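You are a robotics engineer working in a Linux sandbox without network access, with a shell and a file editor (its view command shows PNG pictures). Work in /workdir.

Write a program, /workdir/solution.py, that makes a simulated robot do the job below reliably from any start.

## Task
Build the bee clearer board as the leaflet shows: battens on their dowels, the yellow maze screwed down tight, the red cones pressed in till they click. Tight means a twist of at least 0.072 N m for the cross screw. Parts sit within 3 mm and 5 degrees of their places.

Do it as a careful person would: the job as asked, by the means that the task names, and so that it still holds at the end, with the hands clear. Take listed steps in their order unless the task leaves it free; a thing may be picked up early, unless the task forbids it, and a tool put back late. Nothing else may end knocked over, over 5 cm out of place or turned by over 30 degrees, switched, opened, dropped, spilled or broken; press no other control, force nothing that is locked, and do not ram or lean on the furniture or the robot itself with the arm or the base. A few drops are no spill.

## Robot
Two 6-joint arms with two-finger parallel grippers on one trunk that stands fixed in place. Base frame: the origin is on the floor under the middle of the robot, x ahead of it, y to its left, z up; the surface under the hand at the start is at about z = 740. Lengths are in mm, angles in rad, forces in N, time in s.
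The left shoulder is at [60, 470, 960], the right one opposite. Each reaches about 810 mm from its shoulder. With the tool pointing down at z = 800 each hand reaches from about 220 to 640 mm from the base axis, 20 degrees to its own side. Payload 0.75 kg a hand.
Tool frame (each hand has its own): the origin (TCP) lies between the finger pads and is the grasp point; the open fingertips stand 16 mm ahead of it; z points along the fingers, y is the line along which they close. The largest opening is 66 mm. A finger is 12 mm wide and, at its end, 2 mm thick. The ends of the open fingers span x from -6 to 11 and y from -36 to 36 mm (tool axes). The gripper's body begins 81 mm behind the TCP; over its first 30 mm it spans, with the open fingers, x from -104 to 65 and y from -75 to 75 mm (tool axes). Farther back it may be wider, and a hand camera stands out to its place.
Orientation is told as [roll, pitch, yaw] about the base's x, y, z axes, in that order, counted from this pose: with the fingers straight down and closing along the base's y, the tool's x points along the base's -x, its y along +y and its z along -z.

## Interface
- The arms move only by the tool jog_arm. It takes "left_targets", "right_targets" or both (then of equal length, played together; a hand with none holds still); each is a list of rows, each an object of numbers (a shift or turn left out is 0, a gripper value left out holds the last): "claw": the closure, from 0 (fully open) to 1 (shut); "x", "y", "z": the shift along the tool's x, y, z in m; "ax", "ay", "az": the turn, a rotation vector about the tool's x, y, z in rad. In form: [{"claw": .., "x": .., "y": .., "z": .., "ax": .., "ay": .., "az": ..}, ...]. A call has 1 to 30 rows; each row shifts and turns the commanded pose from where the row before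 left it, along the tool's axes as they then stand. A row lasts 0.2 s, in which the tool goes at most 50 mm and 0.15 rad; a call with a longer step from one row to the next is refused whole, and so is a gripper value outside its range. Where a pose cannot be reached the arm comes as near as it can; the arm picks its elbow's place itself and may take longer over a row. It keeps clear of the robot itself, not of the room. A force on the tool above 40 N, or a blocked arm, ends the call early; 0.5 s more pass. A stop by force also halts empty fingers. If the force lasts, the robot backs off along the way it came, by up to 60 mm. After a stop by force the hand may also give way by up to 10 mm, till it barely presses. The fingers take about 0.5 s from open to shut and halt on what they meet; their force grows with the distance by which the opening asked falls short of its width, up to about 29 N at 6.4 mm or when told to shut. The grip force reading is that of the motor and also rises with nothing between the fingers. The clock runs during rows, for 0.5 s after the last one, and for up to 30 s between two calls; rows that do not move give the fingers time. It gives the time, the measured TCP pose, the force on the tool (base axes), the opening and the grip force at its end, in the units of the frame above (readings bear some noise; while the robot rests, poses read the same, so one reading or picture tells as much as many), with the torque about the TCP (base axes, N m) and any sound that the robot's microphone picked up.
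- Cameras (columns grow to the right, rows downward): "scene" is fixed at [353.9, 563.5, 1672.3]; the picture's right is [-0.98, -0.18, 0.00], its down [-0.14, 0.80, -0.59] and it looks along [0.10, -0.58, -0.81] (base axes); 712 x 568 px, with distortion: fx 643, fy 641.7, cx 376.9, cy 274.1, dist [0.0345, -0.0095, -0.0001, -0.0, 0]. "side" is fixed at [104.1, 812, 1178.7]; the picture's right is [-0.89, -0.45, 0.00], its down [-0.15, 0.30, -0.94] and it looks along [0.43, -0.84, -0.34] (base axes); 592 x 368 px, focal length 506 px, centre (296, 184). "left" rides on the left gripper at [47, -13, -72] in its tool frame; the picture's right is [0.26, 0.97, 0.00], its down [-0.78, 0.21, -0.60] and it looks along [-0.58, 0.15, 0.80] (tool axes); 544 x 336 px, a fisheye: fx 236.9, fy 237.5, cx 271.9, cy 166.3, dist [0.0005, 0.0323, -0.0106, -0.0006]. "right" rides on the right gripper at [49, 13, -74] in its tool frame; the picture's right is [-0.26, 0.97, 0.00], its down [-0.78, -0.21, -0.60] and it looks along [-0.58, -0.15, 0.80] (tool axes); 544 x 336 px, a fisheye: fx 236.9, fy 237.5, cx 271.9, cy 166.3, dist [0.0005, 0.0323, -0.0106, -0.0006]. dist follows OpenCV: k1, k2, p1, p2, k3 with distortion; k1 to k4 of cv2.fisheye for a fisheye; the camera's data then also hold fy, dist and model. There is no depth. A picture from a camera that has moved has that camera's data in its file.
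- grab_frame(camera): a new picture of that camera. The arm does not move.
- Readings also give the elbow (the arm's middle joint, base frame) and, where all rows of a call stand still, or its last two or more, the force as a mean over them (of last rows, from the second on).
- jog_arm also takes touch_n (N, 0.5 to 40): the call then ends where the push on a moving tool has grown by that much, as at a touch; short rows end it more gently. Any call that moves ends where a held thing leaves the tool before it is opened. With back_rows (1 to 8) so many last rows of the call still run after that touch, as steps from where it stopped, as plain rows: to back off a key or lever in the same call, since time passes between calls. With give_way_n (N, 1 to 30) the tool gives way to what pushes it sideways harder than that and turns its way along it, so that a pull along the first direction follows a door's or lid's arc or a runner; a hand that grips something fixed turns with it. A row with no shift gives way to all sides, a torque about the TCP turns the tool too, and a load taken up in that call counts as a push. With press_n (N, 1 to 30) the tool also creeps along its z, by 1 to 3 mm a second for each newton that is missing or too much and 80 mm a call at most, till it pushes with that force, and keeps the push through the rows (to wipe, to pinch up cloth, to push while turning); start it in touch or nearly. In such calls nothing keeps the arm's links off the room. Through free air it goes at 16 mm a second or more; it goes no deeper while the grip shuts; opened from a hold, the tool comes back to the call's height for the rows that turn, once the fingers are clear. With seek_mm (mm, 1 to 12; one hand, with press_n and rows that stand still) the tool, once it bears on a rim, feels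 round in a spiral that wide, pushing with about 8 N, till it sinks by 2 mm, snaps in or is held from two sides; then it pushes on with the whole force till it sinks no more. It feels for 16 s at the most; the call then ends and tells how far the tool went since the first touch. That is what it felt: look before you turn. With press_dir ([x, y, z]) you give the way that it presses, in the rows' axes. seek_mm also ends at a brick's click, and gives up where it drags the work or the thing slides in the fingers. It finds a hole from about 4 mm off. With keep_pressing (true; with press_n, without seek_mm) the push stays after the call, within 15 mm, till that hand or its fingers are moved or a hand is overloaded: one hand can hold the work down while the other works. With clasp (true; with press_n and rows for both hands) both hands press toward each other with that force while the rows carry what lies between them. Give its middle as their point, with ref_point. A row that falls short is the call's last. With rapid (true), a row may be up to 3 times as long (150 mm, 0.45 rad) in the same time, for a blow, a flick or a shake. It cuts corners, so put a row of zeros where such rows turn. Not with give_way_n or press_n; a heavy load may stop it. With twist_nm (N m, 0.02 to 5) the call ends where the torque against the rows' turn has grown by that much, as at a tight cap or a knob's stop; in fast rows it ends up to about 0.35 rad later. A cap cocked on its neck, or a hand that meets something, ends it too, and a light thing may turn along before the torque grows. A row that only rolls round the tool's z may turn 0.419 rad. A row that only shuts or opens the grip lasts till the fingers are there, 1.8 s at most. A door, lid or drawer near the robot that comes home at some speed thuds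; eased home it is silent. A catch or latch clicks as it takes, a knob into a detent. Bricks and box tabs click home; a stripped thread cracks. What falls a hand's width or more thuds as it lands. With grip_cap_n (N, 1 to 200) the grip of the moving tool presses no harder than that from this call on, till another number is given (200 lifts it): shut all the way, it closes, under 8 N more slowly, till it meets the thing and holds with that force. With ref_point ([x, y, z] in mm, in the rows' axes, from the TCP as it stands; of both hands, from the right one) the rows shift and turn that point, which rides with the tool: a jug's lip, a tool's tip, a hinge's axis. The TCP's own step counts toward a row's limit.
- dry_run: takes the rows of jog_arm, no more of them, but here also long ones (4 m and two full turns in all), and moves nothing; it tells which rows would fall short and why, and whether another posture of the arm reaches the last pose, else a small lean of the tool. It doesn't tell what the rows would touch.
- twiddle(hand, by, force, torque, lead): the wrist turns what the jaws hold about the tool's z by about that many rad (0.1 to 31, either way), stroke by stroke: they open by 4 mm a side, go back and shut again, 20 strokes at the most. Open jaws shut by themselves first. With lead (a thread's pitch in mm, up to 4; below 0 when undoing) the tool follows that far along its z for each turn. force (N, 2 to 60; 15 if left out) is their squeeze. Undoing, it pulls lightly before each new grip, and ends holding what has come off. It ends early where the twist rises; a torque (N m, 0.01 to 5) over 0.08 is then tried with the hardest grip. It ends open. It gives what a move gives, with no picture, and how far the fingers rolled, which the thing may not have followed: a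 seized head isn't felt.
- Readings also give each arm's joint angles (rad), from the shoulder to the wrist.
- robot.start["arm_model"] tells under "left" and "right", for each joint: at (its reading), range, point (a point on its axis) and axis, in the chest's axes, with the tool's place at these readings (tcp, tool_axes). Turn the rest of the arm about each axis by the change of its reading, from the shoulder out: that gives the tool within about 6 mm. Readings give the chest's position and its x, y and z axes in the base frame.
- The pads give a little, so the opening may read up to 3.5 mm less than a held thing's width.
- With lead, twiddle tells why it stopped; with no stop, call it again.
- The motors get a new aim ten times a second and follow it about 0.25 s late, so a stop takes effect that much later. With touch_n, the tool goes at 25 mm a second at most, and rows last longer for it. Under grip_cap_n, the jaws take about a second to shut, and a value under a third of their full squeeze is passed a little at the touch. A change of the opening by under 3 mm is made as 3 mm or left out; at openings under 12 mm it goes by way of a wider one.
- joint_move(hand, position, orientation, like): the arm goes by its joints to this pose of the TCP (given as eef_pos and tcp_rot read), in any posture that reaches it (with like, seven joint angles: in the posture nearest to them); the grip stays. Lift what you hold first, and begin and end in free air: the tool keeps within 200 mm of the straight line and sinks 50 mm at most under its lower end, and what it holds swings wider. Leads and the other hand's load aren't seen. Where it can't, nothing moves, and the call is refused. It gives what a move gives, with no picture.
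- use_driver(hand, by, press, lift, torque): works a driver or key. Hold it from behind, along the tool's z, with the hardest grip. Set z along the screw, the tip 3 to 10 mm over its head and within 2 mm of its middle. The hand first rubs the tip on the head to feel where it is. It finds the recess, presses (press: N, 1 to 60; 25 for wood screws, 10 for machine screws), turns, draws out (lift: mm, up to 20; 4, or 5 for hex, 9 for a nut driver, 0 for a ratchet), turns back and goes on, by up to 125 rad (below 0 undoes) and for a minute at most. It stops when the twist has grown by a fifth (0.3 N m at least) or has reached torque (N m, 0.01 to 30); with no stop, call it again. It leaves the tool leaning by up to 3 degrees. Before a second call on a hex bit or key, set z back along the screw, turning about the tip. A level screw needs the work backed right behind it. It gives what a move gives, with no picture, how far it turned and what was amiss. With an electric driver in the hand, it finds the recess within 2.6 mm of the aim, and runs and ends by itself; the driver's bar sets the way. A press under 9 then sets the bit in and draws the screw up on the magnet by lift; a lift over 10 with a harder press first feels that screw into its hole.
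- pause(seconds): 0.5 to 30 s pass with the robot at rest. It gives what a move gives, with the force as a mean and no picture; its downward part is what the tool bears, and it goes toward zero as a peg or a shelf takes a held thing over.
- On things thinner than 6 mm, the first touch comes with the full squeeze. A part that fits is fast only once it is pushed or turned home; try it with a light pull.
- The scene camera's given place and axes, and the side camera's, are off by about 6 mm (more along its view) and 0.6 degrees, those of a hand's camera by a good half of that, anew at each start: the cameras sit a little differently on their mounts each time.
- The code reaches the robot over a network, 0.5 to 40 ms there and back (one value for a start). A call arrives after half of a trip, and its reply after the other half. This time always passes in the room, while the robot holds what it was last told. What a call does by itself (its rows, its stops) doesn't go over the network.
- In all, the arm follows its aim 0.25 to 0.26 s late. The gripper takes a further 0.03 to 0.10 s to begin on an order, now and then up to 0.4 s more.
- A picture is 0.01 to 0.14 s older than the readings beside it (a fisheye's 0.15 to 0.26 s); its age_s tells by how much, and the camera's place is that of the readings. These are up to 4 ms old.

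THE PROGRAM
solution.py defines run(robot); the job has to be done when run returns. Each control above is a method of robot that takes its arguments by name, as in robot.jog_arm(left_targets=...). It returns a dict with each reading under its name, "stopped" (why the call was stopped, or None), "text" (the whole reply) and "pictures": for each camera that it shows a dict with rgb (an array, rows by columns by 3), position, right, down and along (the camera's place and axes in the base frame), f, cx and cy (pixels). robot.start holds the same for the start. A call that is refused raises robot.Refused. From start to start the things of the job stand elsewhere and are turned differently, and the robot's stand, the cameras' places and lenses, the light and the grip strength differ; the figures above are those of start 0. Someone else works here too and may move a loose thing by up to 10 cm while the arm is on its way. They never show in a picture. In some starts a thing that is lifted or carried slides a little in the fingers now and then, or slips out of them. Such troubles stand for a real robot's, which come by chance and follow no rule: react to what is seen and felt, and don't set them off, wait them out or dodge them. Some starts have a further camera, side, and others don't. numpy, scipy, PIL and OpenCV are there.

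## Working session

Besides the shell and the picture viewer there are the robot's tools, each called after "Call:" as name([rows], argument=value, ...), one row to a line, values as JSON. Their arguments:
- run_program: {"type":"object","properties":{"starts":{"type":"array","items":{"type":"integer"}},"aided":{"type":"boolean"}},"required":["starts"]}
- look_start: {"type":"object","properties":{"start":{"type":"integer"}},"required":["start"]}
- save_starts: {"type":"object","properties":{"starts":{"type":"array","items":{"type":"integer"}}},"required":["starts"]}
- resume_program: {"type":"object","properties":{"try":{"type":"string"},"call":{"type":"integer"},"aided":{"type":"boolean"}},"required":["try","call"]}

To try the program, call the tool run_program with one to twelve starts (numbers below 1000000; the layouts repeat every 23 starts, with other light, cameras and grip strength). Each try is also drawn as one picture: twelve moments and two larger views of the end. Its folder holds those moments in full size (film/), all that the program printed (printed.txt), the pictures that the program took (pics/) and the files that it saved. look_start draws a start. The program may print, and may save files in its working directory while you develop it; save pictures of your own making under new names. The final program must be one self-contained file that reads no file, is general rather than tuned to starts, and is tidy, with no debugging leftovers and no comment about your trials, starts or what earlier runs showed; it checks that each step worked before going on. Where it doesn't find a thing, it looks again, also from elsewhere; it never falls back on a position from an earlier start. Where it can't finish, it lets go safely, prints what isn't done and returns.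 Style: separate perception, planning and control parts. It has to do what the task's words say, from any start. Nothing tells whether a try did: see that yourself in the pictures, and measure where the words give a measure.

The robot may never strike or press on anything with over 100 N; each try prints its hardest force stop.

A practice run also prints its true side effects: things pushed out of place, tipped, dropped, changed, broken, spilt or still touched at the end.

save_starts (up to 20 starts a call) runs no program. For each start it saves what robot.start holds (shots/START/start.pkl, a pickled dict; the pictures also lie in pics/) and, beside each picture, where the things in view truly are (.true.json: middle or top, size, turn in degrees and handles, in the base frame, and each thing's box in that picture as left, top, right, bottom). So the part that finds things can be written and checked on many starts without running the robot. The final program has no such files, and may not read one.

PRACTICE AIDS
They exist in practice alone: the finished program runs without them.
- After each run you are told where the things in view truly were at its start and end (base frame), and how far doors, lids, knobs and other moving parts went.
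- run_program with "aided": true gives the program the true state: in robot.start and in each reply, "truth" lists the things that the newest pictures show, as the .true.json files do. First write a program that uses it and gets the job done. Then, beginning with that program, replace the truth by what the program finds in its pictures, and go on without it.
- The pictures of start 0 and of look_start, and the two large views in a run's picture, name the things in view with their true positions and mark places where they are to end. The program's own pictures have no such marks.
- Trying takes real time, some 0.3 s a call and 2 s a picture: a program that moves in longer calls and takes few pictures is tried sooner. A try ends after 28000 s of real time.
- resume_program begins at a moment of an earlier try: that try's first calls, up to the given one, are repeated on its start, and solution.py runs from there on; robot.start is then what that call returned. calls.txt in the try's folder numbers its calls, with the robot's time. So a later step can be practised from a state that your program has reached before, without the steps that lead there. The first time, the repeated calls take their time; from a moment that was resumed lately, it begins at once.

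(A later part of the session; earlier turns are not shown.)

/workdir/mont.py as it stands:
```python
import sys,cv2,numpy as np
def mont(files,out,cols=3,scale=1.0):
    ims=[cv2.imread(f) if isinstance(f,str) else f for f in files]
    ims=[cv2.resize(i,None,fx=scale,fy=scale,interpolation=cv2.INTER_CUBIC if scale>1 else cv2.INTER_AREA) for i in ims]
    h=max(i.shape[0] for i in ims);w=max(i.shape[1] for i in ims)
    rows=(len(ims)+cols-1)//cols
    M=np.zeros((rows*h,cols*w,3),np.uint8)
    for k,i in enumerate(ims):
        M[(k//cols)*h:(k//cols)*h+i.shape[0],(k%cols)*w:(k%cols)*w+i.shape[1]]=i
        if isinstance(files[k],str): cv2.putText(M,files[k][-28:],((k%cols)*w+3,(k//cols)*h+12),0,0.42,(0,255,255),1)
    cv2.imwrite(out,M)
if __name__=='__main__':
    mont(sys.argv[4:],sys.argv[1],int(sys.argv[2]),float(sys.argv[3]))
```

```bash
cd /workdir && cat src/80_survey* src/40_find* && cat dev/lib.py
```

```text
# ======================================================================================
# Control: looking over the table
# ======================================================================================

Shot = collections.namedtuple("Shot", "view arm q shows_board")


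class Survey:
    """Finds the board and everything round it, and calibrates the arms on the way."""

    # Stations: a point of the board as it first lay (x mirrored for the right arm), distance and turn.
    CLOSE = [(230, 20, 330, 0), (150, 0, 290, 0), (120, 30, 190, 0), (200, -20, 200, -0.7), (240, 70, 220, 1.2)]
    WIDE = [(150, 220, 280, 0.4), (400, 240, 280, 0), (370, 100, 270, 0), (370, -90, 270, 0)]
    SHIFTS = [(0, 0), (-25, 20), (-50, -50), (50, 40), (20, -30)]

    def __init__(self, hands):
        self.hands, self.rig, self.room, self.sight = hands, hands.rig, hands.room, hands.sight
        self.board, self.first_place, self.calibrated, self.rounds = hands.board, None, False, 0

    def look_round(self):
        """Brings the room up to date. Looks again from elsewhere while a part is missing."""
        for arm in self.rig.arms.values():
            if arm.model.mount is None:
                self._find_mount(arm)
            self.hands.park(arm)
        if not self.calibrated:
            self.sight.forget()
            self._find_board()
            self.first_place = self.board.frame
        for _ in range(2):
            shift, self.rounds = self.SHIFTS[self.rounds % len(self.SHIFTS)], self.rounds + 1
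            shots = [shot for arm in self.rig.arms.values() for shot in self._shots(arm, shift)]
            for view, arm, q, _ in shots:
                view.camera = arm.model.tool(q) @ arm.model.mount
            chart = Chart([shot.view for shot in shots])
            if not self.calibrated:
                self.room.front, self.room.right = find_table_edges(chart)
                self.calibrated = True
            if self._take_stock(chart):
                break

    def _find_mount(self, arm):
        def mount():
            picture = self.rig.picture(arm.hand)
            return find_camera_mount(picture, told_tool_pose(self.rig.reply, arm.hand), arm.opening)

        found = [mount()]
        self.hands.park(arm)
        found.append(mount())
        note("mount", [(m[:3, 3], fit.support) for m, fit in found])  # DEV
        arm.model.mount = max(found, key=lambda pair: pair[1].support)[0]

    def _distant_views(self):
        """Views of the whole table with their cameras' doubt: the fixed cameras first, then the hands."""
        for camera in self.rig.fixed_cameras:
            picture = self.rig.picture(camera)
            yield View(picture, told_camera_pose(picture)), spread(6, 8, 0.011, 0.011)
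        for arm, x in itertools.product(self.rig.arms.values(), (520, 440)):
            tool = looking_at(arm, np.array([x, 0.3 * arm.shoulder[1] - 60, TABLE]), 340)
            if tool is not None:
                self.hands.travel(arm, tool, Fingers.WIDEST)
                view = self.rig.look(arm)
                self.hands.park(arm)
                yield view, spread(8, 8, 0.05, 0.05)

    def _find_board(self):
        for view, doubt in self._distant_views():
            frame = find_board(view, self.sight.assembly, doubt, self.board.local)
            if frame is not None:
                self.board.frame = frame
                self.sight.calibration.board_may_have_moved(15, 0.02)
                if self.board not in self.room.things:
                    self.room.things.append(self.board)
                return
        raise Mishap("the board is not to be seen")

    def _shot(self, arm, point, distance, turn):
        """Looks at a point, if the arm can."""
        tool = looking_at(arm, point, distance, turn)
        if tool is None or arm.model.joints_for(tool) is None:
            return None
        self.hands.travel(arm, tool, Fingers.WIDEST)
        view = self.rig.look(arm)
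        try:
            self.sight.board_in(arm, view)
        except Mishap:
            return Shot(view, arm, arm.q, False)
        return Shot(view, arm, arm.q, True)

    def _shots(self, arm, shift):
        """One arm's views from its stations."""
        side = np.sign(arm.shoulder[1])
        stations = [(self.board.frame, self.CLOSE[:1] if self.calibrated else self.CLOSE),
                    (self.first_place, self.CLOSE[1:2] * self.calibrated + self.WIDE)]
        shots = [self._shot(arm, apply(frame, (side * (x + shift[0]), y + shift[1], 0)), distance, turn)
                 for frame, own in stations for x, y, distance, turn in own]
        shots = [shot for shot in shots if shot is not None]
        self.hands.park(arm)
        if sum(shot.shows_board for shot in shots) < (1 if self.calibrated else 4):
            self._find_board()
            raise Mishap(f"the {arm.hand} hand did not see the board")
        return shots

    def _take_stock(self, chart):
        """Finds all that is not fixed anew. Tells whether all parts are there."""
        room, complete = self.room, True
        blocks = room.of(BLOCK)
        room.things[:] = [thing for thing in room.things if thing.seat is not None
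                          or thing in [self.board] + blocks or thing.carrier in blocks]
        for shape in (LONG, SHORT, MAZE, CONE, BLOCK):
            wanted = max(sum(slot.shape is shape for slot in SLOTS), 1) - len(room.of(shape))
            frames = find_parts(chart, shape, wanted, room, self.board) if wanted else []
            complete &= len(frames) == wanted
            for part in [Part(shape, frame) for frame in frames]:
                room.things.append(part)
                if resting_height(part.frame[:3, 3], self.board) > TABLE:
                    part.ride(self.board)
                for at in ScrewBlock.SCREWS if shape is BLOCK else ():
                    room.things.append(Part(SCREW, pose(at), part))
        room.things += find_lumps(chart, room)
        note("stock", chart, room)  # DEV
        return complete


# ======================================================================================
# Perception: finding things on the table
# ======================================================================================

class Chart:
    """The table from above, pieced together from views; the closest view counts most."""

    LOW, HIGH = np.array([170.0, -760.0]), np.array([900.0, 640.0])
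    BACK = 600.0                            # only behind this do leaflets stand

    def __init__(self, views, cell=3.0):
        self.views, self.cell = views, cell
        self.xs, self.ys = (np.arange(low, high, cell) for low, high in zip(self.LOW, self.HIGH))
        self.points = np.stack(np.meshgrid(self.xs, self.ys, [TABLE + Board.THICK], indexing="ij"), -1)[:, :, 0]
        self.colours, sharpness = [], []
        for view in views:
            sight = self.points - view.eye
            seen = ndimage.minimum_filter(view.sees(self.points), 3)
            sharpness.append(seen * -sight[..., 2] * 300 ** 2 / norm(sight) ** 3)
            self.colours.append(view.sample(view.project(self.points)))
        self.sharpness = np.array(sharpness, np.float32)
        self.seen = self.sharpness.max(0) > 0.06

    def blend(self, feature, favour=4.0):
        """A feature of each view's colours, averaged with favour for the sharper views."""
        weights = self.sharpness ** favour
        total = sum(weight * feature(colours) for weight, colours in zip(weights, self.colours))
        return total / (weights.sum(0) + 0.03 ** favour)

    def _rise(self, tone, axis):
        def rise(colours):
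            slopes = np.gradient(cv2.GaussianBlur(colours @ np.float32(tone), (0, 0), 0.7))
            return slopes[axis] / (np.hypot(*slopes) + 9)
        return cv2.GaussianBlur(self.blend(rise), (0, 0), 0.8)

    def outline_scores(self, shape):
        """For each cell, how well the shape's outline matches round it at best, and at which yaw."""
        edges = shape.edges(5000 * EZ)
        half = int(norm(edges[:, 0, :2]).max() / self.cell) + 2
        rises = [np.pad(self._rise(edges[0, 3], axis), half) for axis in (0, 1)]
        edges = edges[::1 + len(edges) // 60]
        pulls = -unit(edges[:, 2]) / len(edges)
        (rows, columns), yaws = self.seen.shape, np.arange(0, np.pi, min(2.2 / half, 0.1))
        scores = np.zeros((len(yaws), rows, columns), np.float32)
        for score, yaw in zip(scores, yaws):
            cells = np.rint(edges[:, 0] @ rot_z(yaw).T / self.cell).astype(int) + half
            for (row, column, _), pull in zip(cells, pulls @ rot_z(yaw).T):
                for rise, weight in zip(rises, pull):
                    cv2.scaleAdd(rise[row:row + rows, column:column + columns], weight, score, score)
        return scores.max(0), yaws[scores.argmax(0)]

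    def redness(self):
        feature = self.blend(lambda c: c @ np.float32([1, -2, 1]) / (c.sum(-1) + 30))
        return cv2.GaussianBlur(np.clip(feature, 0, 0.5), (0, 0), 7 / self.cell)

    def peaks(self, scores, least, count):
        """The cells of the highest peaks."""
        top = (scores == ndimage.maximum_filter(scores, int(20 / self.cell) | 1)) & (scores > least)
        return [tuple(cell) for cell in np.argwhere(top)[np.argsort(-scores[top])[:count]]]

    def unlike_table(self):
        """The share of the views in which each cell is not the bare blue-grey table."""
        def unlike(colours):
            red, green, blue = np.moveaxis(cv2.GaussianBlur(colours, (0, 0), 0.7), -1, 0) + 8
            blueness, light = np.log(blue / red), np.log(green)
            table = (blueness > 0.03) & self.seen
            usual = np.median(blueness[table]) if table.any() else 0.2
            around = cv2.medianBlur(np.uint8(40 * light), int(100 / self.cell) | 1) / 40
            white = (green > 205) & (blueness < 0.3 * usual) & (self.points[..., 0] > self.BACK)
            return (blueness < 0.3 * usual - 0.06) | (blueness > usual + 0.3) | (light < around - 0.55) | white
        return self.blend(unlike, 1.0)


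def resting_height(point, board):
    """The height of what is under a point: the board or the table."""
    on_board = np.all(np.abs(apply(inverse(board.frame), point)[:2]) < Board.HALF)
    return TABLE + Board.THICK * on_board


def fit_in_views(views, shape, starts, prior, others):
    """Fits a shape in the views that show it best, one after the other. Gives its support and pose."""
    def shown(view):
        return np.linalg.det(EdgeSearch(view, shape, starts[0], others).hold() + 0.1 * np.eye(2))

    def latest(chain):
        return max(chain[::-1], key=lambda fit: fit.good(0.6, 8))

    first, *more = sorted(views, key=shown, reverse=True)[:3]
    best = (0.0, None)
    fits = [fit_shape(first, shape, start, prior, others) for start in starts]
    for fit in sorted(fits, key=lambda fit: -fit.support * fit.found)[:3]:
        chain = [fit]
        for view in more:
            known = latest(chain)
            chain.append(fit_shape(view, shape, known.frame, known.covariance + prior / 10, others))
        found = sum(fit.found for fit in chain)
        support = found / (1 + sum(fit.found / fit.support for fit in chain if fit.found))
        if found > 10 and max(fit.weakest for fit in chain) > 0.5 and support > best[0]:
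            best = (support, latest(chain).frame)
    return best


def find_board(view, shape, doubt, last):
    """The board's pose from a view whose camera is known only within doubt, or None."""
    chart = Chart([view], 5.0)
    scores, yaws = chart.outline_scores(BOARD)
    guesses = [(pose(chart.points[cell], rot_z(yaws[cell])), spread(6, 1, 0.002, 0.03))
               for cell in chart.peaks(scores, 0.1, 4)]
    for start, prior in guesses + [(last, spread(40, 1, 0.002, 0.12))] * (last is not None):
        lever = carried(view.eye, start[:3, 3])
        fit = best_fit(view, shape, [start] * 4, prior + lever @ doubt @ lever.T)
        note("find board", view, fit, start)  # DEV
        if fit.good(0.55, 60) and fit.weakest > 0.35:
            sight = fit.frame[:3, 3] - view.eye
            middle = view.eye + sight * (TABLE + Board.THICK - view.eye[2]) / sight[2]
            return pose(middle, rot_z(yaw_of(fit.frame) % np.pi))
    return None


def find_parts(chart, shape, count, room, board):
    """The poses of up to so many things of a shape that the room does not know of yet."""
    if shape is CONE:
        scores, least, prior = chart.redness(), 0.15, spread(6, 0.7, 0.03, 0.25)
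    else:
        (scores, yaws), least = chart.outline_scores(shape), 0.35
        prior = spread(3, 0.7, 0.003, 3 / shape.blocks[..., 0].max())
    known = [thing for thing in room.things if thing is not board and not isinstance(thing.shape, Lump)]
    scores *= room.on_table(chart.points, -20)
    scores[scores > least] *= room.distances(chart.points[scores > least] + 4 * EZ, known) > 5
    found = []
    for cell in chart.peaks(scores, least, 4 * count + 12):
        point = chart.points[cell] * (1, 1, 0)
        point[2] = resting_height(point, board)
        others = known + [Part(shape, frame) for frame in found]
        if len(found) == count or room.distances(point[None] + 5 * EZ, others)[0] < 3:
            continue
        if shape is CONE:
            starts = [lying_cone(point - 6 * rot_z(heading)[:, 0], heading) for heading in circle(12)]
            starts.append(pose(point + Cone.COLLAR * EZ))
        else:
            starts = [pose(point, rot_z(yaws[cell]))]
        askew = spread(0, 4, 0.05, 0) * (point[2] > TABLE)
        support, frame = fit_in_views(chart.views, shape, starts, prior + askew, others + [board])
        note("find", shape.name, float(scores[cell]), point[:2], float(support))  # DEV
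        if support > 0.66:
            found.append(squared_up(shape, frame))
    return found


def find_table_edges(chart):
    """The x of the table's front edge and the y of its right edge."""
    table = (chart.unlike_table < 0.5) & chart.seen
    front = chart.xs[np.argmax(table.sum(1) > 250 / chart.cell)]
    right = chart.ys[np.argmax(table.sum(0) > 200 / chart.cell)]
    return front, right


def easel_behind(chart, blob):
    """A slope that rises behind a blob's front edge, the only part of a tall thing that the chart shows in place."""
    columns = np.flatnonzero(blob.any(0))
    fronts = chart.points[blob.argmax(0)[columns], columns] * (1, 1, 0)
    lines = [pose(point, rot_z(yaw)) for point in fronts[::4] for yaw in deg(np.arange(-20, 21))]
    line = max(lines, key=lambda line: np.sum(np.abs(apply(inverse(line), fronts)[:, 0]) < 6))
    local = apply(inverse(line), fronts)
    along = local[np.abs(local[:, 0]) < 12, 1]
    steps = [((x - 3, along.min() - 5, 0), (200, along.max() + 5, 2 * x + 45)) for x in range(0, 121, 20)]
    return Part(Lump(*steps), raised(line, TABLE))


def find_lumps(chart, room):
    """Boxes round whatever else stands on the table; the large ones at the back count as easels."""
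    strange = (chart.unlike_table > 0.7) & room.on_table(chart.points, 12)
    strange[strange] = room.distances(chart.points[strange], room.things) > 9
    labels, count = ndimage.label(ndimage.binary_opening(ndimage.binary_closing(strange), iterations=2))
    light, redness, lumps = chart.blend(lambda c: np.log(c[..., 1] + 8)), chart.redness(), []
    for label in range(1, count + 1):
        blob = labels == label
        points = chart.points[blob][:, :2]
        middle, sizes, angle = cv2.minAreaRect(np.float32(points))
        half = np.array(sizes) / 2 + chart.cell
        dark = light[blob].mean() < np.median(light[ndimage.binary_dilation(blob, iterations=10)]) - 0.08
        if middle[0] > Chart.BACK + 80 and half.max() > 60:
            lumps.append(easel_behind(chart, blob))
        elif half.min() > 45 or (dark and redness[blob].mean() < 0.1):
            lumps.append(Part(Lump(((*-half, 0), (*half, 36))), flat_pose(*middle, TABLE, deg(angle))))
    return lumps
import glob,sys,pickle,time,os
sys.path.insert(0,'/workdir');sys.path.insert(0,'/workdir/dev')
for _f in sorted(glob.glob('/workdir/src/*.py')): exec(compile(open(_f).read(),_f,'exec'),globals())
np.set_printoptions(precision=2,suppress=True,linewidth=170)
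from mont import mont
class Rec:
    """records all calls to log.pkl (appended)"""
    def __init__(s,robot):
        s.r=robot;s.start=robot.start;s.Refused=robot.Refused;s.f=open('log.pkl','wb');s.n=0;s.last=None
        pickle.dump(('start',{},robot.start),s.f)
    def __getattr__(s,name):
        def f(**k):
            s.n+=1;s.last=name
            r=getattr(s.r,name)(**k);pickle.dump((name,k,r),s.f);s.f.flush();return r
        return f
    def note(s,name,**k): pickle.dump(('note:'+name,k,None),s.f);s.f.flush()
def readlog(d):
    out=[];f=open((glob.glob(f'/workdir/runs/{d}/log.pkl') or glob.glob(f'/workdir/runs/{d}*/log.pkl'))[0],'rb')
    while True:
        try: out.append(pickle.load(f))
        except EOFError: return out
def start(s): return pickle.load(open(f'/workdir/shots/{s}/start.pkl','rb'))
def draw(view,fits=(),scale=1):
    im=np.clip(view.rgb,0,255).astype(np.uint8)[:,:,::-1].copy();im[view.usable==0]=im[view.usable==0]//2+(40,0,40)
    im=cv2.resize(im,None,fx=scale,fy=scale,interpolation=cv2.INTER_CUBIC)
    for f in fits:
        if not hasattr(f,'search'): continue
        for u,ok in zip(f.search.pixels,f.on_edge): cv2.circle(im,tuple(np.rint((u+0.5)*scale-0.5).astype(int)),1,(0,200,0) if ok else (255,0,255),-1)
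    return im
def logpics(run):
    L=readlog(run);out=[];last=None
    for n,k,r in L:
        if r is not None and r.get('time_s') is not None: last=r
        if n=='grab_frame': out.append((k['camera'],r['pictures'][k['camera']],last))
    return L[0][2],out
STATE={'k':0}
def note(label,*a):
    x=STATE.get('x');n=(x.robot.n+x.calls0) if x else 0
    if a and isinstance(a[0],View):
        view,fit=a[0],(a[1] if len(a)>1 else None);os.makedirs('v',exist_ok=True);STATE['k']+=1;k=STATE['k']
        cv2.imwrite(f'v/{k:03d}{label[:6].replace(" ","")}.jpg',draw(view,[fit] if fit else []),[1,93])
        a=(f'#{k}',)+(('%.2f %d w%.2f'%(fit.support,fit.found,fit.weakest),twist_between(a[2],fit.frame)*[1,1,1,1e3,1e3,1e3]) if fit else ())
    if label=='stock':
        os.makedirs('v',exist_ok=True);STATE['k']+=1;cv2.imwrite(f"v/{STATE['k']:03d}stock.jpg",draw_room(*a));a=(f"#{STATE['k']}",a[1].front,a[1].right,[(t.shape.name[:5],t.frame[:2,3]) for t in a[1].things])
    def f(v):
        if isinstance(v,np.ndarray): return '('+' '.join('%.1f'%u for u in v.ravel())+')'
        if isinstance(v,(list,tuple)): return ' '.join(map(f,v))
        return '%.2f'%v if isinstance(v,float) else str(v)
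    with open('log.txt','a') as o: print(f'[{n}]',label,f(a),file=o)
SHARED=dict(BOARD=BOARD,MAZE=MAZE,CONE=CONE,SCREW=SCREW,BLOCK=BLOCK,LONG=LONG,SHORT=SHORT)
def dump(o,path):
    class P(pickle.Pickler):
        def persistent_id(s,v): return next((k for k,u in SHARED.items() if u is v),None)
    with open(path,'wb') as f: P(f).dump(o)
def undump(path):
    class U(pickle.Unpickler):
        def persistent_load(s,k): return SHARED[k]
    return U(open(path,'rb')).load()

def draw_room(ch,room,im=None):
    im=np.dstack([ch.blend(lambda c:c[...,k]) for k in (2,1,0)]).clip(0,255).astype(np.uint8)[::-1,::-1].copy()
    P=lambda p:np.rint(np.c_[(ch.HIGH[1]-p[:,1]),(ch.HIGH[0]-p[:,0])]/ch.cell-1).astype(np.int32)
    for t in room.things:
        lo,hi=t.shape.blocks[:,0].min(0),t.shape.blocks[:,1].max(0)
        cv2.polylines(im,[cv2.convexHull(P(apply(t.frame,box_points(lo,hi,1000))))],True,(0,0,255) if hi[2]>100 else (255,0,255) if isinstance(t.shape,Lump) else (0,255,0))
    cv2.polylines(im,[P(np.array([[900,room.right],[room.front,room.right],[room.front,640]]))],False,(255,255,0))
    return im
def keyof(r): return '%.2f_%s'%(r['time_s'],'_'.join('%.3f'%v for v in r['left_joint angles']+r['right_joint angles']))
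class Stop(BaseException): pass
def checkpoint(job):
    x=STATE.get('x')
    if x is None: return
    n=x.robot.n+x.calls0;os.makedirs('ck',exist_ok=True)
    if x.robot.n and x.robot.last!='jog_arm': job.rig.call('pause',seconds=0.5);n+=1
    r=job.rig.robot;job.rig.robot=None;dump((job,n),f'ck/{n}.ck');job.rig.robot=r
    if x.robot.n: open('/workdir/runs/index.txt','a').write(f'{keyof(job.rig.reply)} {os.getcwd()}/ck/{n}.ck\n')
    note('CK','t=%.0f cpu=%.0f wall=%.0f'%(job.rig.reply['time_s'],time.process_time(),time.time()-x.t0))
    if x.stop(job): raise Stop
def resumed(robot):
    paths=[l.split()[1] for l in open('/workdir/runs/index.txt') if l.split()[0]==keyof(robot.start)]
    return undump(paths[0])
def mend(job):
    job.__dict__.setdefault('rakes',0);job.survey.__dict__.setdefault('rounds',1)
def main(robot,stop=lambda job:False,hook=None):
    import types,traceback
    cv2.setNumThreads(1)
    rec=Rec(robot);x=STATE['x']=types.SimpleNamespace(robot=rec,calls0=0,stop=stop,t0=time.time())
    if robot.start['time_s']>0: job,x.calls0=resumed(robot);job.rig.robot=rec;mend(job)
    else: job=Job(rec)
    try:
        if hook is None or not hook(job): job.run()
    except Stop: print('stopped')
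    except Exception: note('CRASH',traceback.format_exc());print('CRASH',traceback.format_exc()[-300:])
    note('END','t=%.0f cpu=%.0f wall=%.0f'%(job.rig.reply['time_s'],time.process_time(),time.time()-x.t0))
def trace_move(arm,before,path,heading,free):
    with open('moves.pkl','ab') as f: pickle.dump((arm.hand,before,np.array(path),heading,arm.aim,arm.q,arm.lag,free),f)

class Replay:
    """feeds a run's logged replies again, from a checkpoint on"""
    class Refused(Exception): pass
    def __init__(s,run,ck):
        s.L=[e for e in readlog(run) if not e[0].startswith('note')];s.start=s.L[0][2]
        first=int(open(f'/workdir/runs/{run}/log.txt').readline()[1:].split(']')[0]) if s.start['time_s']>0 else 0
        s.k=ck-first;s.n=ck
    def __getattr__(s,name):
        def f(**k):
            s.k+=1;s.n+=1
            if s.k>=len(s.L) or s.L[s.k][0]!=name: raise Stop
            return s.L[s.k][2]
        return f
def replay(run,ck,catch,until=10**9):
    """catch(n,label,*a) sees each note"""
    g=globals();r=Replay(run,ck)
    job=undump(f'/workdir/runs/{run}/ck/{ck}.ck')[0];job.rig.robot=r;STATE['job']=job;mend(job)
    def note(l,*a):
        if r.n>until: raise Stop
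        catch(r.n,l,*a)
    old=g['note'],g['checkpoint'];g['note']=note
    def cp(j):
        if r.k+1<len(r.L) and r.L[r.k+1][0]=='pause': r.pause()
    g['checkpoint']=cp
    try: job.run()
    except Stop: pass
    g['note'],g['checkpoint']=old
    return job
def crop(view,fit,point,half=50,scale=4):
    u=view.project(np.array([point]))[0];im=draw(view,[fit] if fit else [],scale);x,y=np.rint(u*scale).astype(int);h=half*scale
    im=cv2.copyMakeBorder(im,h,h,h,h,cv2.BORDER_CONSTANT);return im[y:y+2*h,x:x+2*h].copy()
def cases(shape,held=None,runs='*'):
    for p in sorted(glob.glob(f'/workdir/data/{runs}.ck')):
        seen=set()
        for c in undump(p)[0]:
            if c['shape'] is shape and held in (None,c['held']) and c['n'] not in seen:
                seen.add(c['n']);c['view'].rgb=c['view'].rgb.astype(np.float32);c['run']=p.split('start')[-1][:-3];yield c
def refit(c,prior=None,n=3):
    lever=carried(c['pivot'],c['start'][:3,3]);p=c['prior'] if prior is None else prior
    return best_fit(c['view'],c['shape'],[c['start']]*n,lever@p@lever.T,c['others'])
```

```bash
cd /workdir && ls runs | tail -12 && ls data | head -40 && cat dev/l.sh dev/m.sh dev/ed.py && ls -t dev | head -12 && grep -n "touch\|wrong\|screw\|MISH" runs/059*/log.txt | head -50
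```

```text
054_start65
055_start48
055_start52
055_start54
055_start55
055_start56
055_start62
056_start62
057_start56
058_start56
059_start54
index.txt
054_start47.ck
054_start49.ck
054_start51.ck
054_start53.ck
054_start58.ck
054_start65.ck
ch_024_start1.ck
ch_024_start10.ck
ch_024_start12.ck
ch_024_start16.ck
ch_024_start19.ck
ch_024_start21.ck
ch_024_start22.ck
ch_024_start25.ck
ch_024_start3.ck
ch_024_start4.ck
ch_024_start5.ck
ch_024_start7.ck
ch_054_start47.ck
ch_054_start49.ck
ch_054_start51.ck
ch_054_start53.ck
ch_054_start58.ck
ch_054_start65.ck
ch_055_start48.ck
ch_055_start52.ck
ch_055_start54.ck
ch_055_start55.ck
ch_055_start56.ck
ch_055_start62.ck
#!/bin/bash
# l.sh run from to [exclude regex]
awk -v a=$2 -v b=$3 '{n=substr($1,2)+0; if(n>=a&&n<=b) print}' /workdir/runs/$1/log.txt | grep -Ev "^\[[0-9]*\] (travel|find |two|stock${4:+|$4})" | cut -c1-170
#!/bin/bash
# m.sh run cols scale k1 k2 ... : montage of noted pictures
r=$1;c=$2;s=$3;shift 3;f=""
for k in "$@"; do f="$f $(ls /workdir/runs/$r*/v/$(printf %03d $k)*.jpg | head -1)"; done
python /workdir/mont.py /workdir/v/a.png $c $s $f
"""ed(file, old, new): exact, unique replacement in src"""
import glob
def ed(n,old,new):
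    p=glob.glob(f'/workdir/src/{n}*.py')[0];s=open(p).read()
    assert s.count(old)==1,(p,s.count(old),old[:70])
    open(p,'w').write(s.replace(old,new))
def between(n,a,b,new):
    """replace from the start of a up to (not including) b"""
    p=glob.glob(f'/workdir/src/{n}*.py')[0];s=open(p).read()
    assert s.count(a)==1,(p,s.count(a),a);i=s.index(a);j=len(s) if b is None else s.index(b,i+1)
    open(p,'w').write(s[:i]+new+s[j:])
cov.py
__pycache__
lib.py
f3.py
dry.py
charts.py
d16.py
cg.py
d3.py
f2.py
collect.py
st.py
2:[252] WORK right screw (722.2 -408.5 759.4)
5:[254] screw block #1 1.00 74 w0.97 (1.0 0.7 1.0 -4.1 0.8 0.9)
11:[262] screw #4 0.82 19 w0.59 (0.6 -0.8 0.6 -20.5 -30.7 -1.5)
12:[262] screw #5 0.81 20 w0.63 (-1.8 0.9 3.5 -8.3 -24.8 2.6)
13:[262] wrong by (2.2 -1.8 -2.5)
16:[264] touch -2.66 (-0.3 2.1 2.5)
17:[264] screw #8 0.74 9 w0.00 (0.7 -0.5 0.0 35.6 57.0 1.1)
25:[291] screw #11 0.83 20 w0.59 (-0.5 0.0 -0.2 1.8 14.1 -2.6)
26:[291] screw #12 0.85 20 w0.60 (-2.8 2.0 2.8 1.7 25.4 -5.4)
29:[293] touch -3.30 (-1.7 -3.0 4.8)
30:[293] screw #15 0.79 11 w0.24 (-0.4 0.5 -0.0 -14.4 -0.5 0.0)
38:[318] screw #18 0.84 20 w0.60 (-0.0 0.1 -0.0 -3.6 1.6 -1.9)
39:[318] screw #19 0.89 20 w0.64 (-1.7 1.6 3.2 35.5 69.0 -1.3)
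42:[320] touch -3.29 (0.0 0.8 5.0)
43:[320] screw #22 0.81 10 w0.00 (0.8 -0.4 -0.0 28.0 61.1 0.5)
51:[351] screw #25 0.86 20 w0.63 (0.0 0.1 0.0 -1.0 1.1 -0.7)
52:[351] screw #26 0.88 21 w0.64 (-1.8 1.5 3.2 33.5 51.5 2.8)
55:[353] touch -3.29 (1.6 0.9 3.0)
56:[353] screw #29 0.80 10 w0.00 (0.7 -0.4 -0.0 33.9 56.4 1.8)
64:[377] screw #32 0.86 20 w0.63 (-0.0 0.0 0.0 -2.4 0.3 -1.1)
65:[377] screw #33 0.91 21 w0.68 (-1.8 1.6 3.2 33.8 59.2 1.2)
68:[379] touch -3.30 (-3.3 -3.8 4.4)
69:[379] screw #36 0.81 10 w0.00 (0.7 -0.4 -0.0 33.4 55.8 1.1)
79:[404] screw #39 0.87 20 w0.63 (-0.0 0.1 0.0 2.6 3.1 0.4)
80:[404] screw #40 0.89 21 w0.66 (-1.9 1.6 3.1 36.1 49.6 4.2)
83:[406] touch -3.27 (-1.5 -2.5 3.4)
84:[406] screw #43 0.81 10 w0.00 (0.6 -0.4 -0.0 35.0 54.8 0.9)
90:[431] screw #46 0.87 20 w0.63 (-0.0 -0.0 0.0 -0.1 1.9 -0.5)
91:[431] screw #47 0.91 21 w0.68 (-1.9 1.5 3.2 37.2 54.8 3.2)
94:[433] touch -3.17 (-0.6 -0.2 3.8)
95:[433] screw #50 0.81 10 w0.00 (0.6 -0.4 -0.0 35.3 54.5 1.4)
103:[459] screw #53 0.87 20 w0.63 (-0.0 0.1 0.0 0.1 -1.2 0.3)
104:[459] screw #54 0.89 21 w0.66 (-1.9 1.6 3.1 34.9 45.7 4.9)
107:[461] touch -3.33 (-1.7 -2.4 4.8)
108:[461] screw #57 0.81 10 w0.00 (0.6 -0.5 -0.0 36.7 53.8 2.0)
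114:[488] MISHAP the screw does not go into its hole
116:[491] screw #58 0.29 6 w0.16 (-0.3 -0.1 -0.1 -1.3 4.5 -0.5)
117:[491] screw #59 0.36 9 w0.24 (7.1 3.3 -1.1 42.6 -10.4 20.4)
148:[521] stock #71 347.00 -562.00 board (448.2 -9.4) long  (543.2 -9.6) long  (353.2 -9.2) short (448.7 240.6) short (447.6 -259.4) maze (448.2 -9.4) screw (722.2 -430.4) screw (722.3 -452.5) cone (406.6 -503.4) cone (521.0 -567.7) cone (571.0 317.2) cone (477.5 331.0) obsta (600.5 506.0) obsta (539.0 629.0) obsta (560.0 -494.5) obsta (782.0 -151.0)
150:[521] WORK right screw (722.3 -452.5 759.4)
153:[523] screw block #72 0.94 76 w0.77 (0.8 0.9 1.4 0.3 0.3 4.9)
159:[536] screw #75 0.87 21 w0.63 (-0.2 -0.5 0.1 -14.0 -4.8 -5.2)
160:[536] screw #76 0.90 21 w0.68 (2.6 -2.6 -2.7 -4.3 23.7 -8.3)
166:[560] screw #79 0.86 21 w0.63 (-0.0 0.1 -0.0 -6.1 -5.8 -1.3)
167:[560] screw #80 0.91 22 w0.68 (-1.8 1.6 3.1 31.6 51.7 1.4)
170:[562] touch -1.19 (0.1 1.8 6.6)
171:[562] screw #83 0.81 10 w0.00 (0.6 -0.3 -0.0 31.1 53.8 1.4)
```

```bash
cd /workdir && cat src/50_plan*
```

```text
# ======================================================================================
# Planning: free room and reach
# ======================================================================================

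def box_points(low, high, step):
    """Points on a box's faces."""
    axes = [np.linspace(a, b, int(np.ceil((b - a) / step)) + 1) for a, b in zip(low, high)]
    points = np.stack(np.meshgrid(*axes), -1).reshape(-1, 3)
    return points[(np.isclose(points, low) | np.isclose(points, high)).any(1)]


@functools.cache
def outline_points(shape):
    return np.concatenate([box_points(low, high, 12) for low, high in shape.blocks])


@functools.cache
def hand_points(opening):
    """Points on the hand in the tool's axes, and the room that each of them wants to spare."""
    fingers = np.concatenate(Fingers(opening).hulls(12)[:2] + Fingers(opening).hulls(2)[2:])
    body = np.concatenate([box_points((-32, -75, -111), (32, 75, -81), 18),
                           box_points((-104, -26, -140), (-32, 26, -81), 18),
                           box_points((32, -28, -96), (65, 28, -60), 15),
                           box_points((-40, -40, -240), (40, 40, -111), 40)])
    return np.concatenate([fingers, body]), np.r_[np.zeros(len(fingers)), np.full(len(body), 6.0)]


class Room:
    """The table top and all that stands on it or next to it."""

    WALL_GAP = 20.0

    def __init__(self):
        self.things = []
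        self.front, self.right = 0.0, -1000.0       # the table's edges
        self.trunk = Part(Lump(((-400, -700, 0), (188, 700, 838))), pose())

    def of(self, shape):
        return [thing for thing in self.things if thing.shape is shape]

    @staticmethod
    def distances(points, things):
        """How far each point is from the nearest of the things, up to 60; below 0 inside one."""
        gaps = np.full(len(points), 60.0)
        for thing in things:
            local, blocks = apply(inverse(thing.frame), points), thing.shape.blocks
            near = np.all((local > blocks[:, 0].min(0) - 60) & (local < blocks[:, 1].max(0) + 60), 1)
            if near.any():
                beyond = np.maximum(blocks[:, None, 0] - local[near], local[near] - blocks[:, None, 1])
                distances = norm(np.maximum(beyond, 0)) + np.minimum(beyond.max(-1), 0)
                gaps[near] = np.minimum(gaps[near], distances.min(0))
        return gaps

    def gaps(self, points, ignore=()):
        """How far each point is from the nearest thing or the wall, the table aside."""
        things = [thing for thing in self.things + [self.trunk] if thing not in ignore]
        return np.minimum(self.distances(points, things), points[:, 1] - (self.right - self.WALL_GAP))

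    def hand_gap(self, tool, opening, ignore=()):
        points, spare = hand_points(round(opening))
        points = apply(tool, points)
        return (np.minimum(self.gaps(points, ignore), points[:, 2] - TABLE) - spare).min()

    def crowding(self, tool, opening, ignore):
        """The cost of the hand's nearness to things; a light brush is allowed."""
        gap = self.hand_gap(tool, opening, ignore)
        if gap < -3:
            return np.inf
        beside = self.hand_gap(raised(tool, 4), opening, ignore) if gap < 6 else gap
        return max(2.5 - gap, 0) ** 2 / 2 + max(6 - beside, 0) ** 2 / 12

    def on_table(self, points, margin):
        return np.all(points[..., :2] > (self.front + margin, self.right + margin), -1)


class FreeRoom:
    """How much room there is for a part round each point of the table and of the board's top."""

    CELL = 6.0
    MARKS = np.array([(x, y, 14) for x, y in Board.CONE_HOLES + [(0, 0)]]
                     + [(x, y, 3) for x, y, _ in BOARD.dowels + BOARD.pegs])

    def __init__(self, room, board, part, reserved=()):
        self.corner = np.array([room.front, room.right])
        axes = [np.arange(low, high, self.CELL) for low, high in zip(self.corner, (720, 560))]
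        self.points = np.stack(np.meshgrid(*axes, [TABLE], indexing="ij"), -1)[:, :, 0].copy()
        points = self.points.reshape(-1, 3)
        local = apply(inverse(board.frame), points)[:, :2]
        beyond = np.abs(local) - Board.HALF
        outside = norm(np.maximum(beyond, 0)) + np.minimum(beyond.max(1), 0)
        points[outside < 0, 2] += Board.THICK
        others = [thing for thing in room.things if thing not in (part, board)] + list(reserved)
        self.gaps = np.min([np.abs(outside), room.distances(points + 3 * EZ, others),
                            (points[:, :2] - self.corner - (15, 45)).min(1),
                            (norm(local[:, None] - self.MARKS[:, :2]) - self.MARKS[:, 2]).min(1)],
                           0).reshape(self.points.shape[:2])

    def spots(self, radius):
        return self.points[::3, ::3][self.gaps[::3, ::3] > radius]

    def beds(self, shape):
        """Poses in which a part could lie with room for the fingers round it."""
        if shape is CONE:
            return np.array([lying_cone(spot, heading) for spot in self.spots(38) for heading in circle(12)])
        length, width, _ = shape.blocks[:, 1].max(0)
        spots, beds = self.spots(width + 14), []
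        for yaw in circle(24):
            middle_line = spots[:, None] + np.linspace(-1, 1, 13)[:, None] * (length - width / 2) * rot_z(yaw)[:, 0]
            cells = np.moveaxis((middle_line[..., :2] - self.corner) / self.CELL, -1, 0)
            gaps = ndimage.map_coordinates(self.gaps, cells, order=1).min(1)
            beds += [pose(spot, rot_z(yaw)) for spot in spots[gaps > 24]]
        return np.array(beds)


def strain(arm, tools):
    """How ill tool poses suit an arm; infinite for those out of its reach."""
    q, span = arm.model.postures(tools)
    swivel, bend, roll = np.abs(q[..., 3]), q[..., 4], np.abs(q[..., 5])
    excess = np.stack([(span - 553) / 20, (290 - span) / 30, (q[..., 1] - 1.07) / 0.05, (0.6 - bend) / 0.17,
                       (bend - 1.7) / 0.17, (swivel - 0.4) / 0.8, (roll - 2.2) / 0.28], -1)
    return np.where(excess.max(-1) > 2.15, np.inf, np.square(np.maximum(excess, 0)).sum(-1))


def looking_at(arm, point, distance, turn=0.0, slant=0.0):
    """An easy tool pose from which the hand's camera sees the point, at least so much aslant, or None."""
    outward, sight = rot_z(heading_of(point - arm.shoulder)), unit(np.array([-0.45, 0, 0.9]))
    axes = np.array([outward @ rot_y(-lean) @ rot_z(turn) @ DOWN for lean in deg(np.arange(-20, 50, 5))])
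    tools = np.array([pose(point - own @ ((48, 0, -74) + distance * sight), own) for own in axes])
    costs = strain(arm, tools) + 4 * (1 + tools[:, 2, 2])
    costs[(tools[:, 2, 3] < TABLE + 70) | (axes[:, 2] @ sight < -np.cos(slant))] = np.inf
    return tools[costs.argmin()] if np.isfinite(costs.min()) else None


def route(arm, goal, room, load):
    """Joint angles that lead to the goal, with the shoulder lifted on the way as far as is needed."""
    ignore = [] if load is None else [load]

    def gap(q):
        tool = arm.model.tool(q)
        hand = room.hand_gap(tool, arm.opening, ignore)
        if load is None:
            return hand
        points = apply(tool @ load.local, outline_points(load.shape))
        return min(hand, room.gaps(points, ignore).min(), points[:, 2].min() - TABLE)

    steps = 3 + int(np.abs(goal - arm.q) @ (600, 600, 500, 200, 200, 150) / 35)
    wanted = min(15, gap(arm.q) - 2, gap(goal) - 2) if steps < 6 else 15
    best = (-np.inf, None)
    for lift in (0, 0.03, 0.06, 0.1, 0.15, 0.22, 0.3):
        ends = np.array([arm.q, goal]) - lift * np.eye(6)[1]
        least = min(map(gap, np.linspace(*ends, steps)))
        best = max(best, (least - 20 * lift, lift))
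        if least >= wanted:
            break
    return [goal] if best[1] == 0 else [*(np.array([arm.q, goal]) - best[1] * np.eye(6)[1]), goal]


# ======================================================================================
# Planning: grips and moves
# ======================================================================================

Grip = collections.namedtuple("Grip", "tool opening cost")        # the tool in the part's axes
Move = collections.namedtuple("Move", "cost grips target")        # grips by arm


def fingertips_at(point, axes):
    """The tool pose at which the fingertips' lowest corner is level with the point."""
    corner = 5.5 * abs(axes[2, 0]) * EZ
    return pose(point + corner - axes @ (Fingers.PAD_MIDDLE, 0, Fingers.TIP), axes)


def batten_grips(batten, insets=(44,)):
    """Grips across a batten, with the camera over the nearer end."""
    return [Grip(fingertips_at(rot_z(turn) @ (inset - batten.half, 0, 3.5), tool_axes(turn, deg(lean))),
                 opening, ((lean - 10) / 18) ** 2 + abs(inset - insets[0]) / 40 + (32 - opening) / 6)
            for turn in (0, np.pi) for lean in range(-30, 51, 10) for inset in insets
            for opening in (32, 26)]


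def maze_grips():
    return [Grip(fingertips_at(np.array([x, 0, 2.5]), tool_axes(turn, deg(lean))), 65,
                 (lean / 18) ** 2 + abs(x) / 20)
            for turn in (0, np.pi) for lean in range(-30, 41, 10) for x in (0, -10, 10)]


def screw_grips():
    return [Grip(fingertips_at(-0.8 * EZ, tool_axes(turn, deg(lean))), 20, (lean / 18) ** 2)
            for turn in circle(24) for lean in range(0, 46, 4)]


def standing_cone_grips():
    """Grips from above that bring the fingertips down on the flange."""
    return [Grip(fingertips_at((Cone.FLANGE + 1.0) * EZ, tool_axes(turn, deg(lean))), 44, (lean / 8) ** 2)
            for turn in circle(24) for lean in range(0, 21, 4)]


def lying_cone_grip(turn, lean, roll=0.0, cost=0.0):
    """A grip on the band. With turn pi the camera is on the tip's side."""
    axes = rot_z(roll) @ rot_y(-Cone.LYING_TILT) @ tool_axes(turn, lean)
    return Grip(pose(Cone.BAND * EZ - axes @ Fingers.PAD, axes), 46, cost)


def carrying_cone_grips():
    return [lying_cone_grip(turn, deg(lean), deg(roll), (lean / 25) ** 2 + (roll / 12) ** 2)
            for turn in (0, np.pi) for lean in range(-40, 51, 10) for roll in range(-30, 31, 10)]


def righting_cone_grips():
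    """Grips from the tip's side, so that the cone can be swung upright."""
    return [lying_cone_grip(np.pi, deg(50)), lying_cone_grip(0, deg(-40), cost=1.0)]


def hooking(arm, frame, x, side, turn):
    """The easiest pose at which the shut fingers stand behind a side of a long part."""
    leans = deg(np.arange(10, 48, 2))
    points = apply(frame, np.array([(x, side * (22 + 12 * np.tan(lean)), 2.5) for lean in leans]))
    tools = np.array([fingertips_at(point, rot_z(heading_of(point - arm.shoulder)) @ rot_y(-lean) @ tool_axes(turn))
                      for point, lean in zip(points, leans)])
    return tools[np.argmin(strain(arm, tools) + 4 * leans)]


def teetering_cone(point, heading, tilt):
    """A cone on its collar's rim, from where it falls upright."""
    axes = rot_z(heading) @ rot_y(tilt)
    return pose(point + Cone.COLLAR * axes[:, 2] + 12.4 * np.sin(tilt) * EZ, axes)


def at_rest(shape, frame):
    """The pose that a part comes to rest in; a teetering cone falls upright."""
    if shape is not CONE or is_lying(frame):
        return frame
    rim = apply(frame, -Cone.COLLAR * EZ)
    return pose(rim + (Cone.COLLAR - 12.4 * np.sin(tilt_of(frame))) * EZ)


def grips_for(shape, frame):
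    if shape is CONE:
        return carrying_cone_grips() if is_lying(frame) else standing_cone_grips()
    return batten_grips(SHORT, (98, 72, 44)) if shape is SHORT else maze_grips() if shape is MAZE else screw_grips()


def grip_strains(arm, frames, grips):
    """For each pose of a part and each grip, how ill it suits the arm."""
    tools = np.array([grip.tool for grip in grips])
    return strain(arm, np.array(frames)[:, None] @ tools) + [grip.cost for grip in grips]


def upright_strain(arms, points):
    """How ill it suits the better arm to reach the points from straight above."""
    return np.min([strain(arm, np.array([fingertips_at(point, tool_axes(heading_of(point - arm.shoulder)))
                                         for point in points])) for arm in arms], 0)


def cheapest(moves):
    return min((move for move in moves if move is not None), key=lambda move: move.cost, default=None)


class Planner:
    """Chooses grips, resting places and the board's working place."""

    EASY = 7.0

    def __init__(self, arms, room, board):
        self.arms, self.room, self.board = arms, room, board

    def move(self, part, grips, targets, extra=0.0, start=None, accept=None, arms=None):
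        """The easiest way for an arm to take the part to one of the targets, or None.

        Extra adds a cost to each target; accept may turn a target down; start replaces the part's pose.
        """
        arms, targets = arms or self.arms, np.array(targets)
        start = part.frame if start is None else start
        if not len(targets):
            return None
        costs = np.full((len(arms), len(grips), len(targets)), np.inf)
        for a, arm in enumerate(arms):
            taking = grip_strains(arm, [start], grips)[0]
            for g in np.argsort(taking)[:min(np.isfinite(taking).sum(), 60)]:
                taking[g] += self.room.crowding(start @ grips[g].tool, grips[g].opening, [part])
                if np.isfinite(taking[g]):
                    costs[a, g] = taking[g] + strain(arm, targets @ grips[g].tool) + extra
        best, accepted, weighed = Move(np.inf, None, None), {}, 0
        for a, g, t in zip(*np.unravel_index(np.argsort(costs, axis=None), costs.shape)):
            if costs[a, g, t] >= best.cost - 0.2 or weighed > 400 or len(accepted) > 60:
                break
            if accepted.get(t, True):
                weighed += 1
                cost = costs[a, g, t] + self.room.crowding(targets[t] @ grips[g].tool, grips[g].opening, [part])
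                if cost < best.cost and t not in accepted:
                    accepted[t] = accept is None or accept(targets[t])
                if cost < best.cost and accepted[t]:
                    best = Move(cost, {arms[a]: grips[g]}, targets[t])
        return best if best.grips else None

    def two_handed(self, batten, target, extra=0.0):
        """The move that takes a long batten to a target by both ends, or None."""
        cost, grips = extra, {}
        for arm in self.arms:
            side = np.sign(arm.shoulder[1] * batten.frame[1, 0])
            own = [grip for grip in batten_grips(LONG, (44, 28, 70, 110)) if grip.tool[0, 3] * side > 0]
            move = self.move(batten, own, [target], arms=[arm])
            if move is None:
                return None
            cost, grips = cost + move.cost, grips | move.grips
        return Move(cost, grips, target)

    def ride(self, batten):
        """A move that lays a long batten on the board, by both ends or else by its middle, or None."""
        def crowded(frame):
            return self.room.gaps(apply(frame, outline_points(LONG)), [batten, self.board]).min() < 5

        places = [pose((x, y, 0)) for x in (0, 35, -35, 70, 105) for y in (45, 55)]
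        frames = [self.board.frame @ place for place in places]
        extras = [abs(place[0, 3]) / 25 + 50 * crowded(frame) for place, frame in zip(places, frames)]
        return cheapest([self.two_handed(batten, frame, extra) for frame, extra in zip(frames, extras)]
                        + [self.move(batten, batten_grips(LONG, (LONG.half,)), frames, np.add(extras, 14))])

    def raking(self, part):
        """A stroke of the shut fingers that hooks the far side of a long part and swings that end nearer.

        Gives the arm and its tool's poses, or None.
        """
        half, outline = part.shape.blocks[:, 1, 0].max(), outline_points(part.shape)
        best = (np.inf, None)
        for arm, end, swing in itertools.product(self.arms, (1, -1), deg([50, 35, 20])):
            far = np.sign(part.frame[:3, 1] @ (part.frame[:3, 3] - arm.shoulder))
            pivot = -0.35 * half * end * EX
            frames = [part.frame @ pose(pivot, rot_z(-end * far * angle)) @ pose(-pivot)
                      for angle in np.linspace(0, swing, 5)]
            if any(self.room.gaps(apply(frame, outline), [part] + self.room.of(BLOCK)).min() < 0 for frame in frames[1:]):
                continue
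            afterwards = grip_strains(arm, frames[-1:], grips_for(part.shape, part.frame)).min()
            for turn in deg([0, 30, -30, 90, -90]):
                tools = np.array([hooking(arm, frame, end * (half - 18), far, turn) for frame in frames])
                cost = strain(arm, tools).max() + min(afterwards, 20) + 1 / swing + abs(turn)
                if cost < best[0]:
                    cost += max(self.room.crowding(tool, 0, [part]) for tool in tools)
                    best = min(best, (cost, (arm, tools)), key=lambda pair: pair[0])
        note("rake", best[0])  # DEV
        return best[1]

    def fitting(self, part, slot, start=None):
        """The move that takes a part straight to its slot, or None."""
        targets = self.board.frame @ slot.seats @ pose(Screw.STANDING * EZ * (part.shape is SCREW))
        if part.shape is LONG:
            return self.two_handed(part, targets[0])
        return self.move(part, grips_for(part.shape, pose()), targets, start=start)

    def _fitting_strain(self, slot, frames):
        """Roughly how hard it is to take a part from each of these poses to its slot."""
        grips, costs = grips_for(slot.shape, pose()), []
        for arm in self.arms:
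            seating = grip_strains(arm, self.board.frame @ slot.seats, grips).min(0)
            easy = np.argsort(seating)[:16]
            costs.append((grip_strains(arm, frames, [grips[g] for g in easy]) + seating[easy]).min(1))
        return np.min(costs, 0)

    def _nearby(self, part, frames, costs, count):
        """The cheapest of the poses and their costs, the way there included."""
        costs = costs + norm(frames[:, :3, 3] - part.frame[:3, 3]) / 150
        best = np.argsort(costs)[:min(count, np.isfinite(costs).sum())]
        return frames[best], costs[best]

    def relay(self, part, slot):
        """A move to a place from which the part can be fitted, or None."""
        if part.shape is LONG:
            return None if part.carrier is self.board else self.ride(part)
        free = FreeRoom(self.room, self.board, part)
        beds = free.beds(part.shape) if part.shape is not CONE else np.array(
            [pose(spot + Cone.COLLAR * EZ, rot_z(yaw)) for spot in free.spots(28) for yaw in circle(6)])
        if not len(beds):
            return None

        def can_be_fitted(bed):
            then = self.fitting(part, slot, bed)
            return then is not None and then.cost < self.EASY

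        beds, costs = self._nearby(part, beds, self._fitting_strain(slot, beds), 900)
        return self.move(part, grips_for(part.shape, part.frame), beds, costs, accept=can_be_fitted)

    def righting(self, cone, slot, reserved=()):
        """The next move for a lying cone: upright, best within the slot's reach, or to where that can be done."""
        free = FreeRoom(self.room, self.board, cone, reserved)
        spots = free.spots(28)
        if not len(spots):
            return None
        standing = np.array([pose(spot + Cone.COLLAR * EZ) for spot in spots])
        onward = upright_strain(self.arms, spots)
        if slot is not None:
            onward = np.minimum(onward + 3, self._fitting_strain(slot, standing))

        def swing(start):
            extra = onward + norm(spots - start[:3, 3]) / 150
            best = np.argsort(extra)[:20]
            targets = [teetering_cone(spot, heading, deg(16)) for spot in spots[best] for heading in circle(18)]
            return self.move(cone, righting_cone_grips(), targets, np.repeat(extra[best], 18), start)

        def can_be_righted(bed):
            then = swing(bed)
            return then is not None and then.cost < onward.min() + 6

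        direct, beds = swing(cone.frame), free.beds(CONE)
        if not len(beds) or direct is not None and direct.cost < onward.min() + 7:
            return direct
        ease = np.min([grip_strains(arm, beds, righting_cone_grips()).min(1) for arm in self.arms], 0)
        beds, costs = self._nearby(cone, beds, ease, 600)
        return self.move(cone, carrying_cone_grips(), beds, costs, accept=can_be_righted) or direct

    def clearing(self, part, reserved):
        """A move that takes a part out of reserved room, or None."""
        move = self.righting(part, None, reserved) if part.shape is CONE and is_lying(part.frame) else None
        free = FreeRoom(self.room, self.board, part, reserved)
        beds = free.beds(part.shape) if is_lying(part.frame) or part.shape is not CONE else np.array(
            [pose(spot + Cone.COLLAR * EZ, rot_z(yaw)) for spot in free.spots(28) for yaw in circle(6)])
        if move is not None or not len(beds):
            return move
        return self.move(part, grips_for(part.shape, part.frame), *self._nearby(part, beds, 0.0, 900))

    def board_way(self, place):
        """The room that the board and the fingers on it need on the way to a place."""
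        twist = twist_between(self.board.frame, place)
        middles = [0] + [batten.local[0, 3] for batten in self.room.of(LONG) if batten.carrier is self.board]
        outline = Lump(((min(middles) - 270, -115, -9), (max(middles) + 270, 128, 40)))
        return [Part(outline, nudged(self.board.frame, share * twist)) for share in np.linspace(0, 1, 7)]

    def intruders(self, way):
        """The things on the table that stand in a way."""
        def intrudes(thing):
            points = apply(thing.frame, outline_points(thing.shape))
            return self.room.distances(points, way).min() < min(self.room.distances(points, way[:1]).min() - 2, 0)

        return [thing for thing in self.room.things if self.board not in (thing, thing.carrier) and intrudes(thing)]

    def working_place(self):
        """Where the board is to lie so that the arms reach all of it."""
        places = np.array([flat_pose(x, y, TABLE + Board.THICK, np.pi / 2)
                           for x in self.room.front + np.arange(97, 200, 12) for y in np.arange(-200, 30, 12)])
        costs = norm(places[:, :3, 3] - self.board.frame[:3, 3]) / 250
        screws = [screw.frame[:3, 3] for screw in self.room.of(SCREW)]
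        fetcher = min(self.arms, key=lambda arm: sum(norm(screw - arm.shoulder) for screw in screws))
        for slot in SLOTS:
            seats = places @ slot.seats[0]
            if slot.shape is LONG:
                for arm in self.arms:
                    own = [grip for grip in batten_grips(LONG) if grip.tool[0, 3] * arm.shoulder[1] > 0]
                    costs += grip_strains(arm, seats, own).min(1)
            elif slot.shape in (SCREW, CONE):
                costs += upright_strain(self.arms, seats[:, :3, 3]) * (2 if slot.shape is SCREW else 1)
            if slot.shape is SCREW:
                costs += grip_strains(fetcher, seats, screw_grips()).min(1)
        least, best = np.inf, self.board.frame
        for index in np.argsort(costs):
            if costs[index] >= least:
                break
            inside = [thing.shape for thing in self.intruders(self.board_way(places[index]))]
            cost = costs[index] + sum(1.5 if shape in (SHORT, MAZE, CONE) else 50 for shape in inside
                                      if shape is not LONG)
            if cost < least:
                least, best = cost, places[index]
        note("place", best[:2, 3], least)  # DEV
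        return best
```

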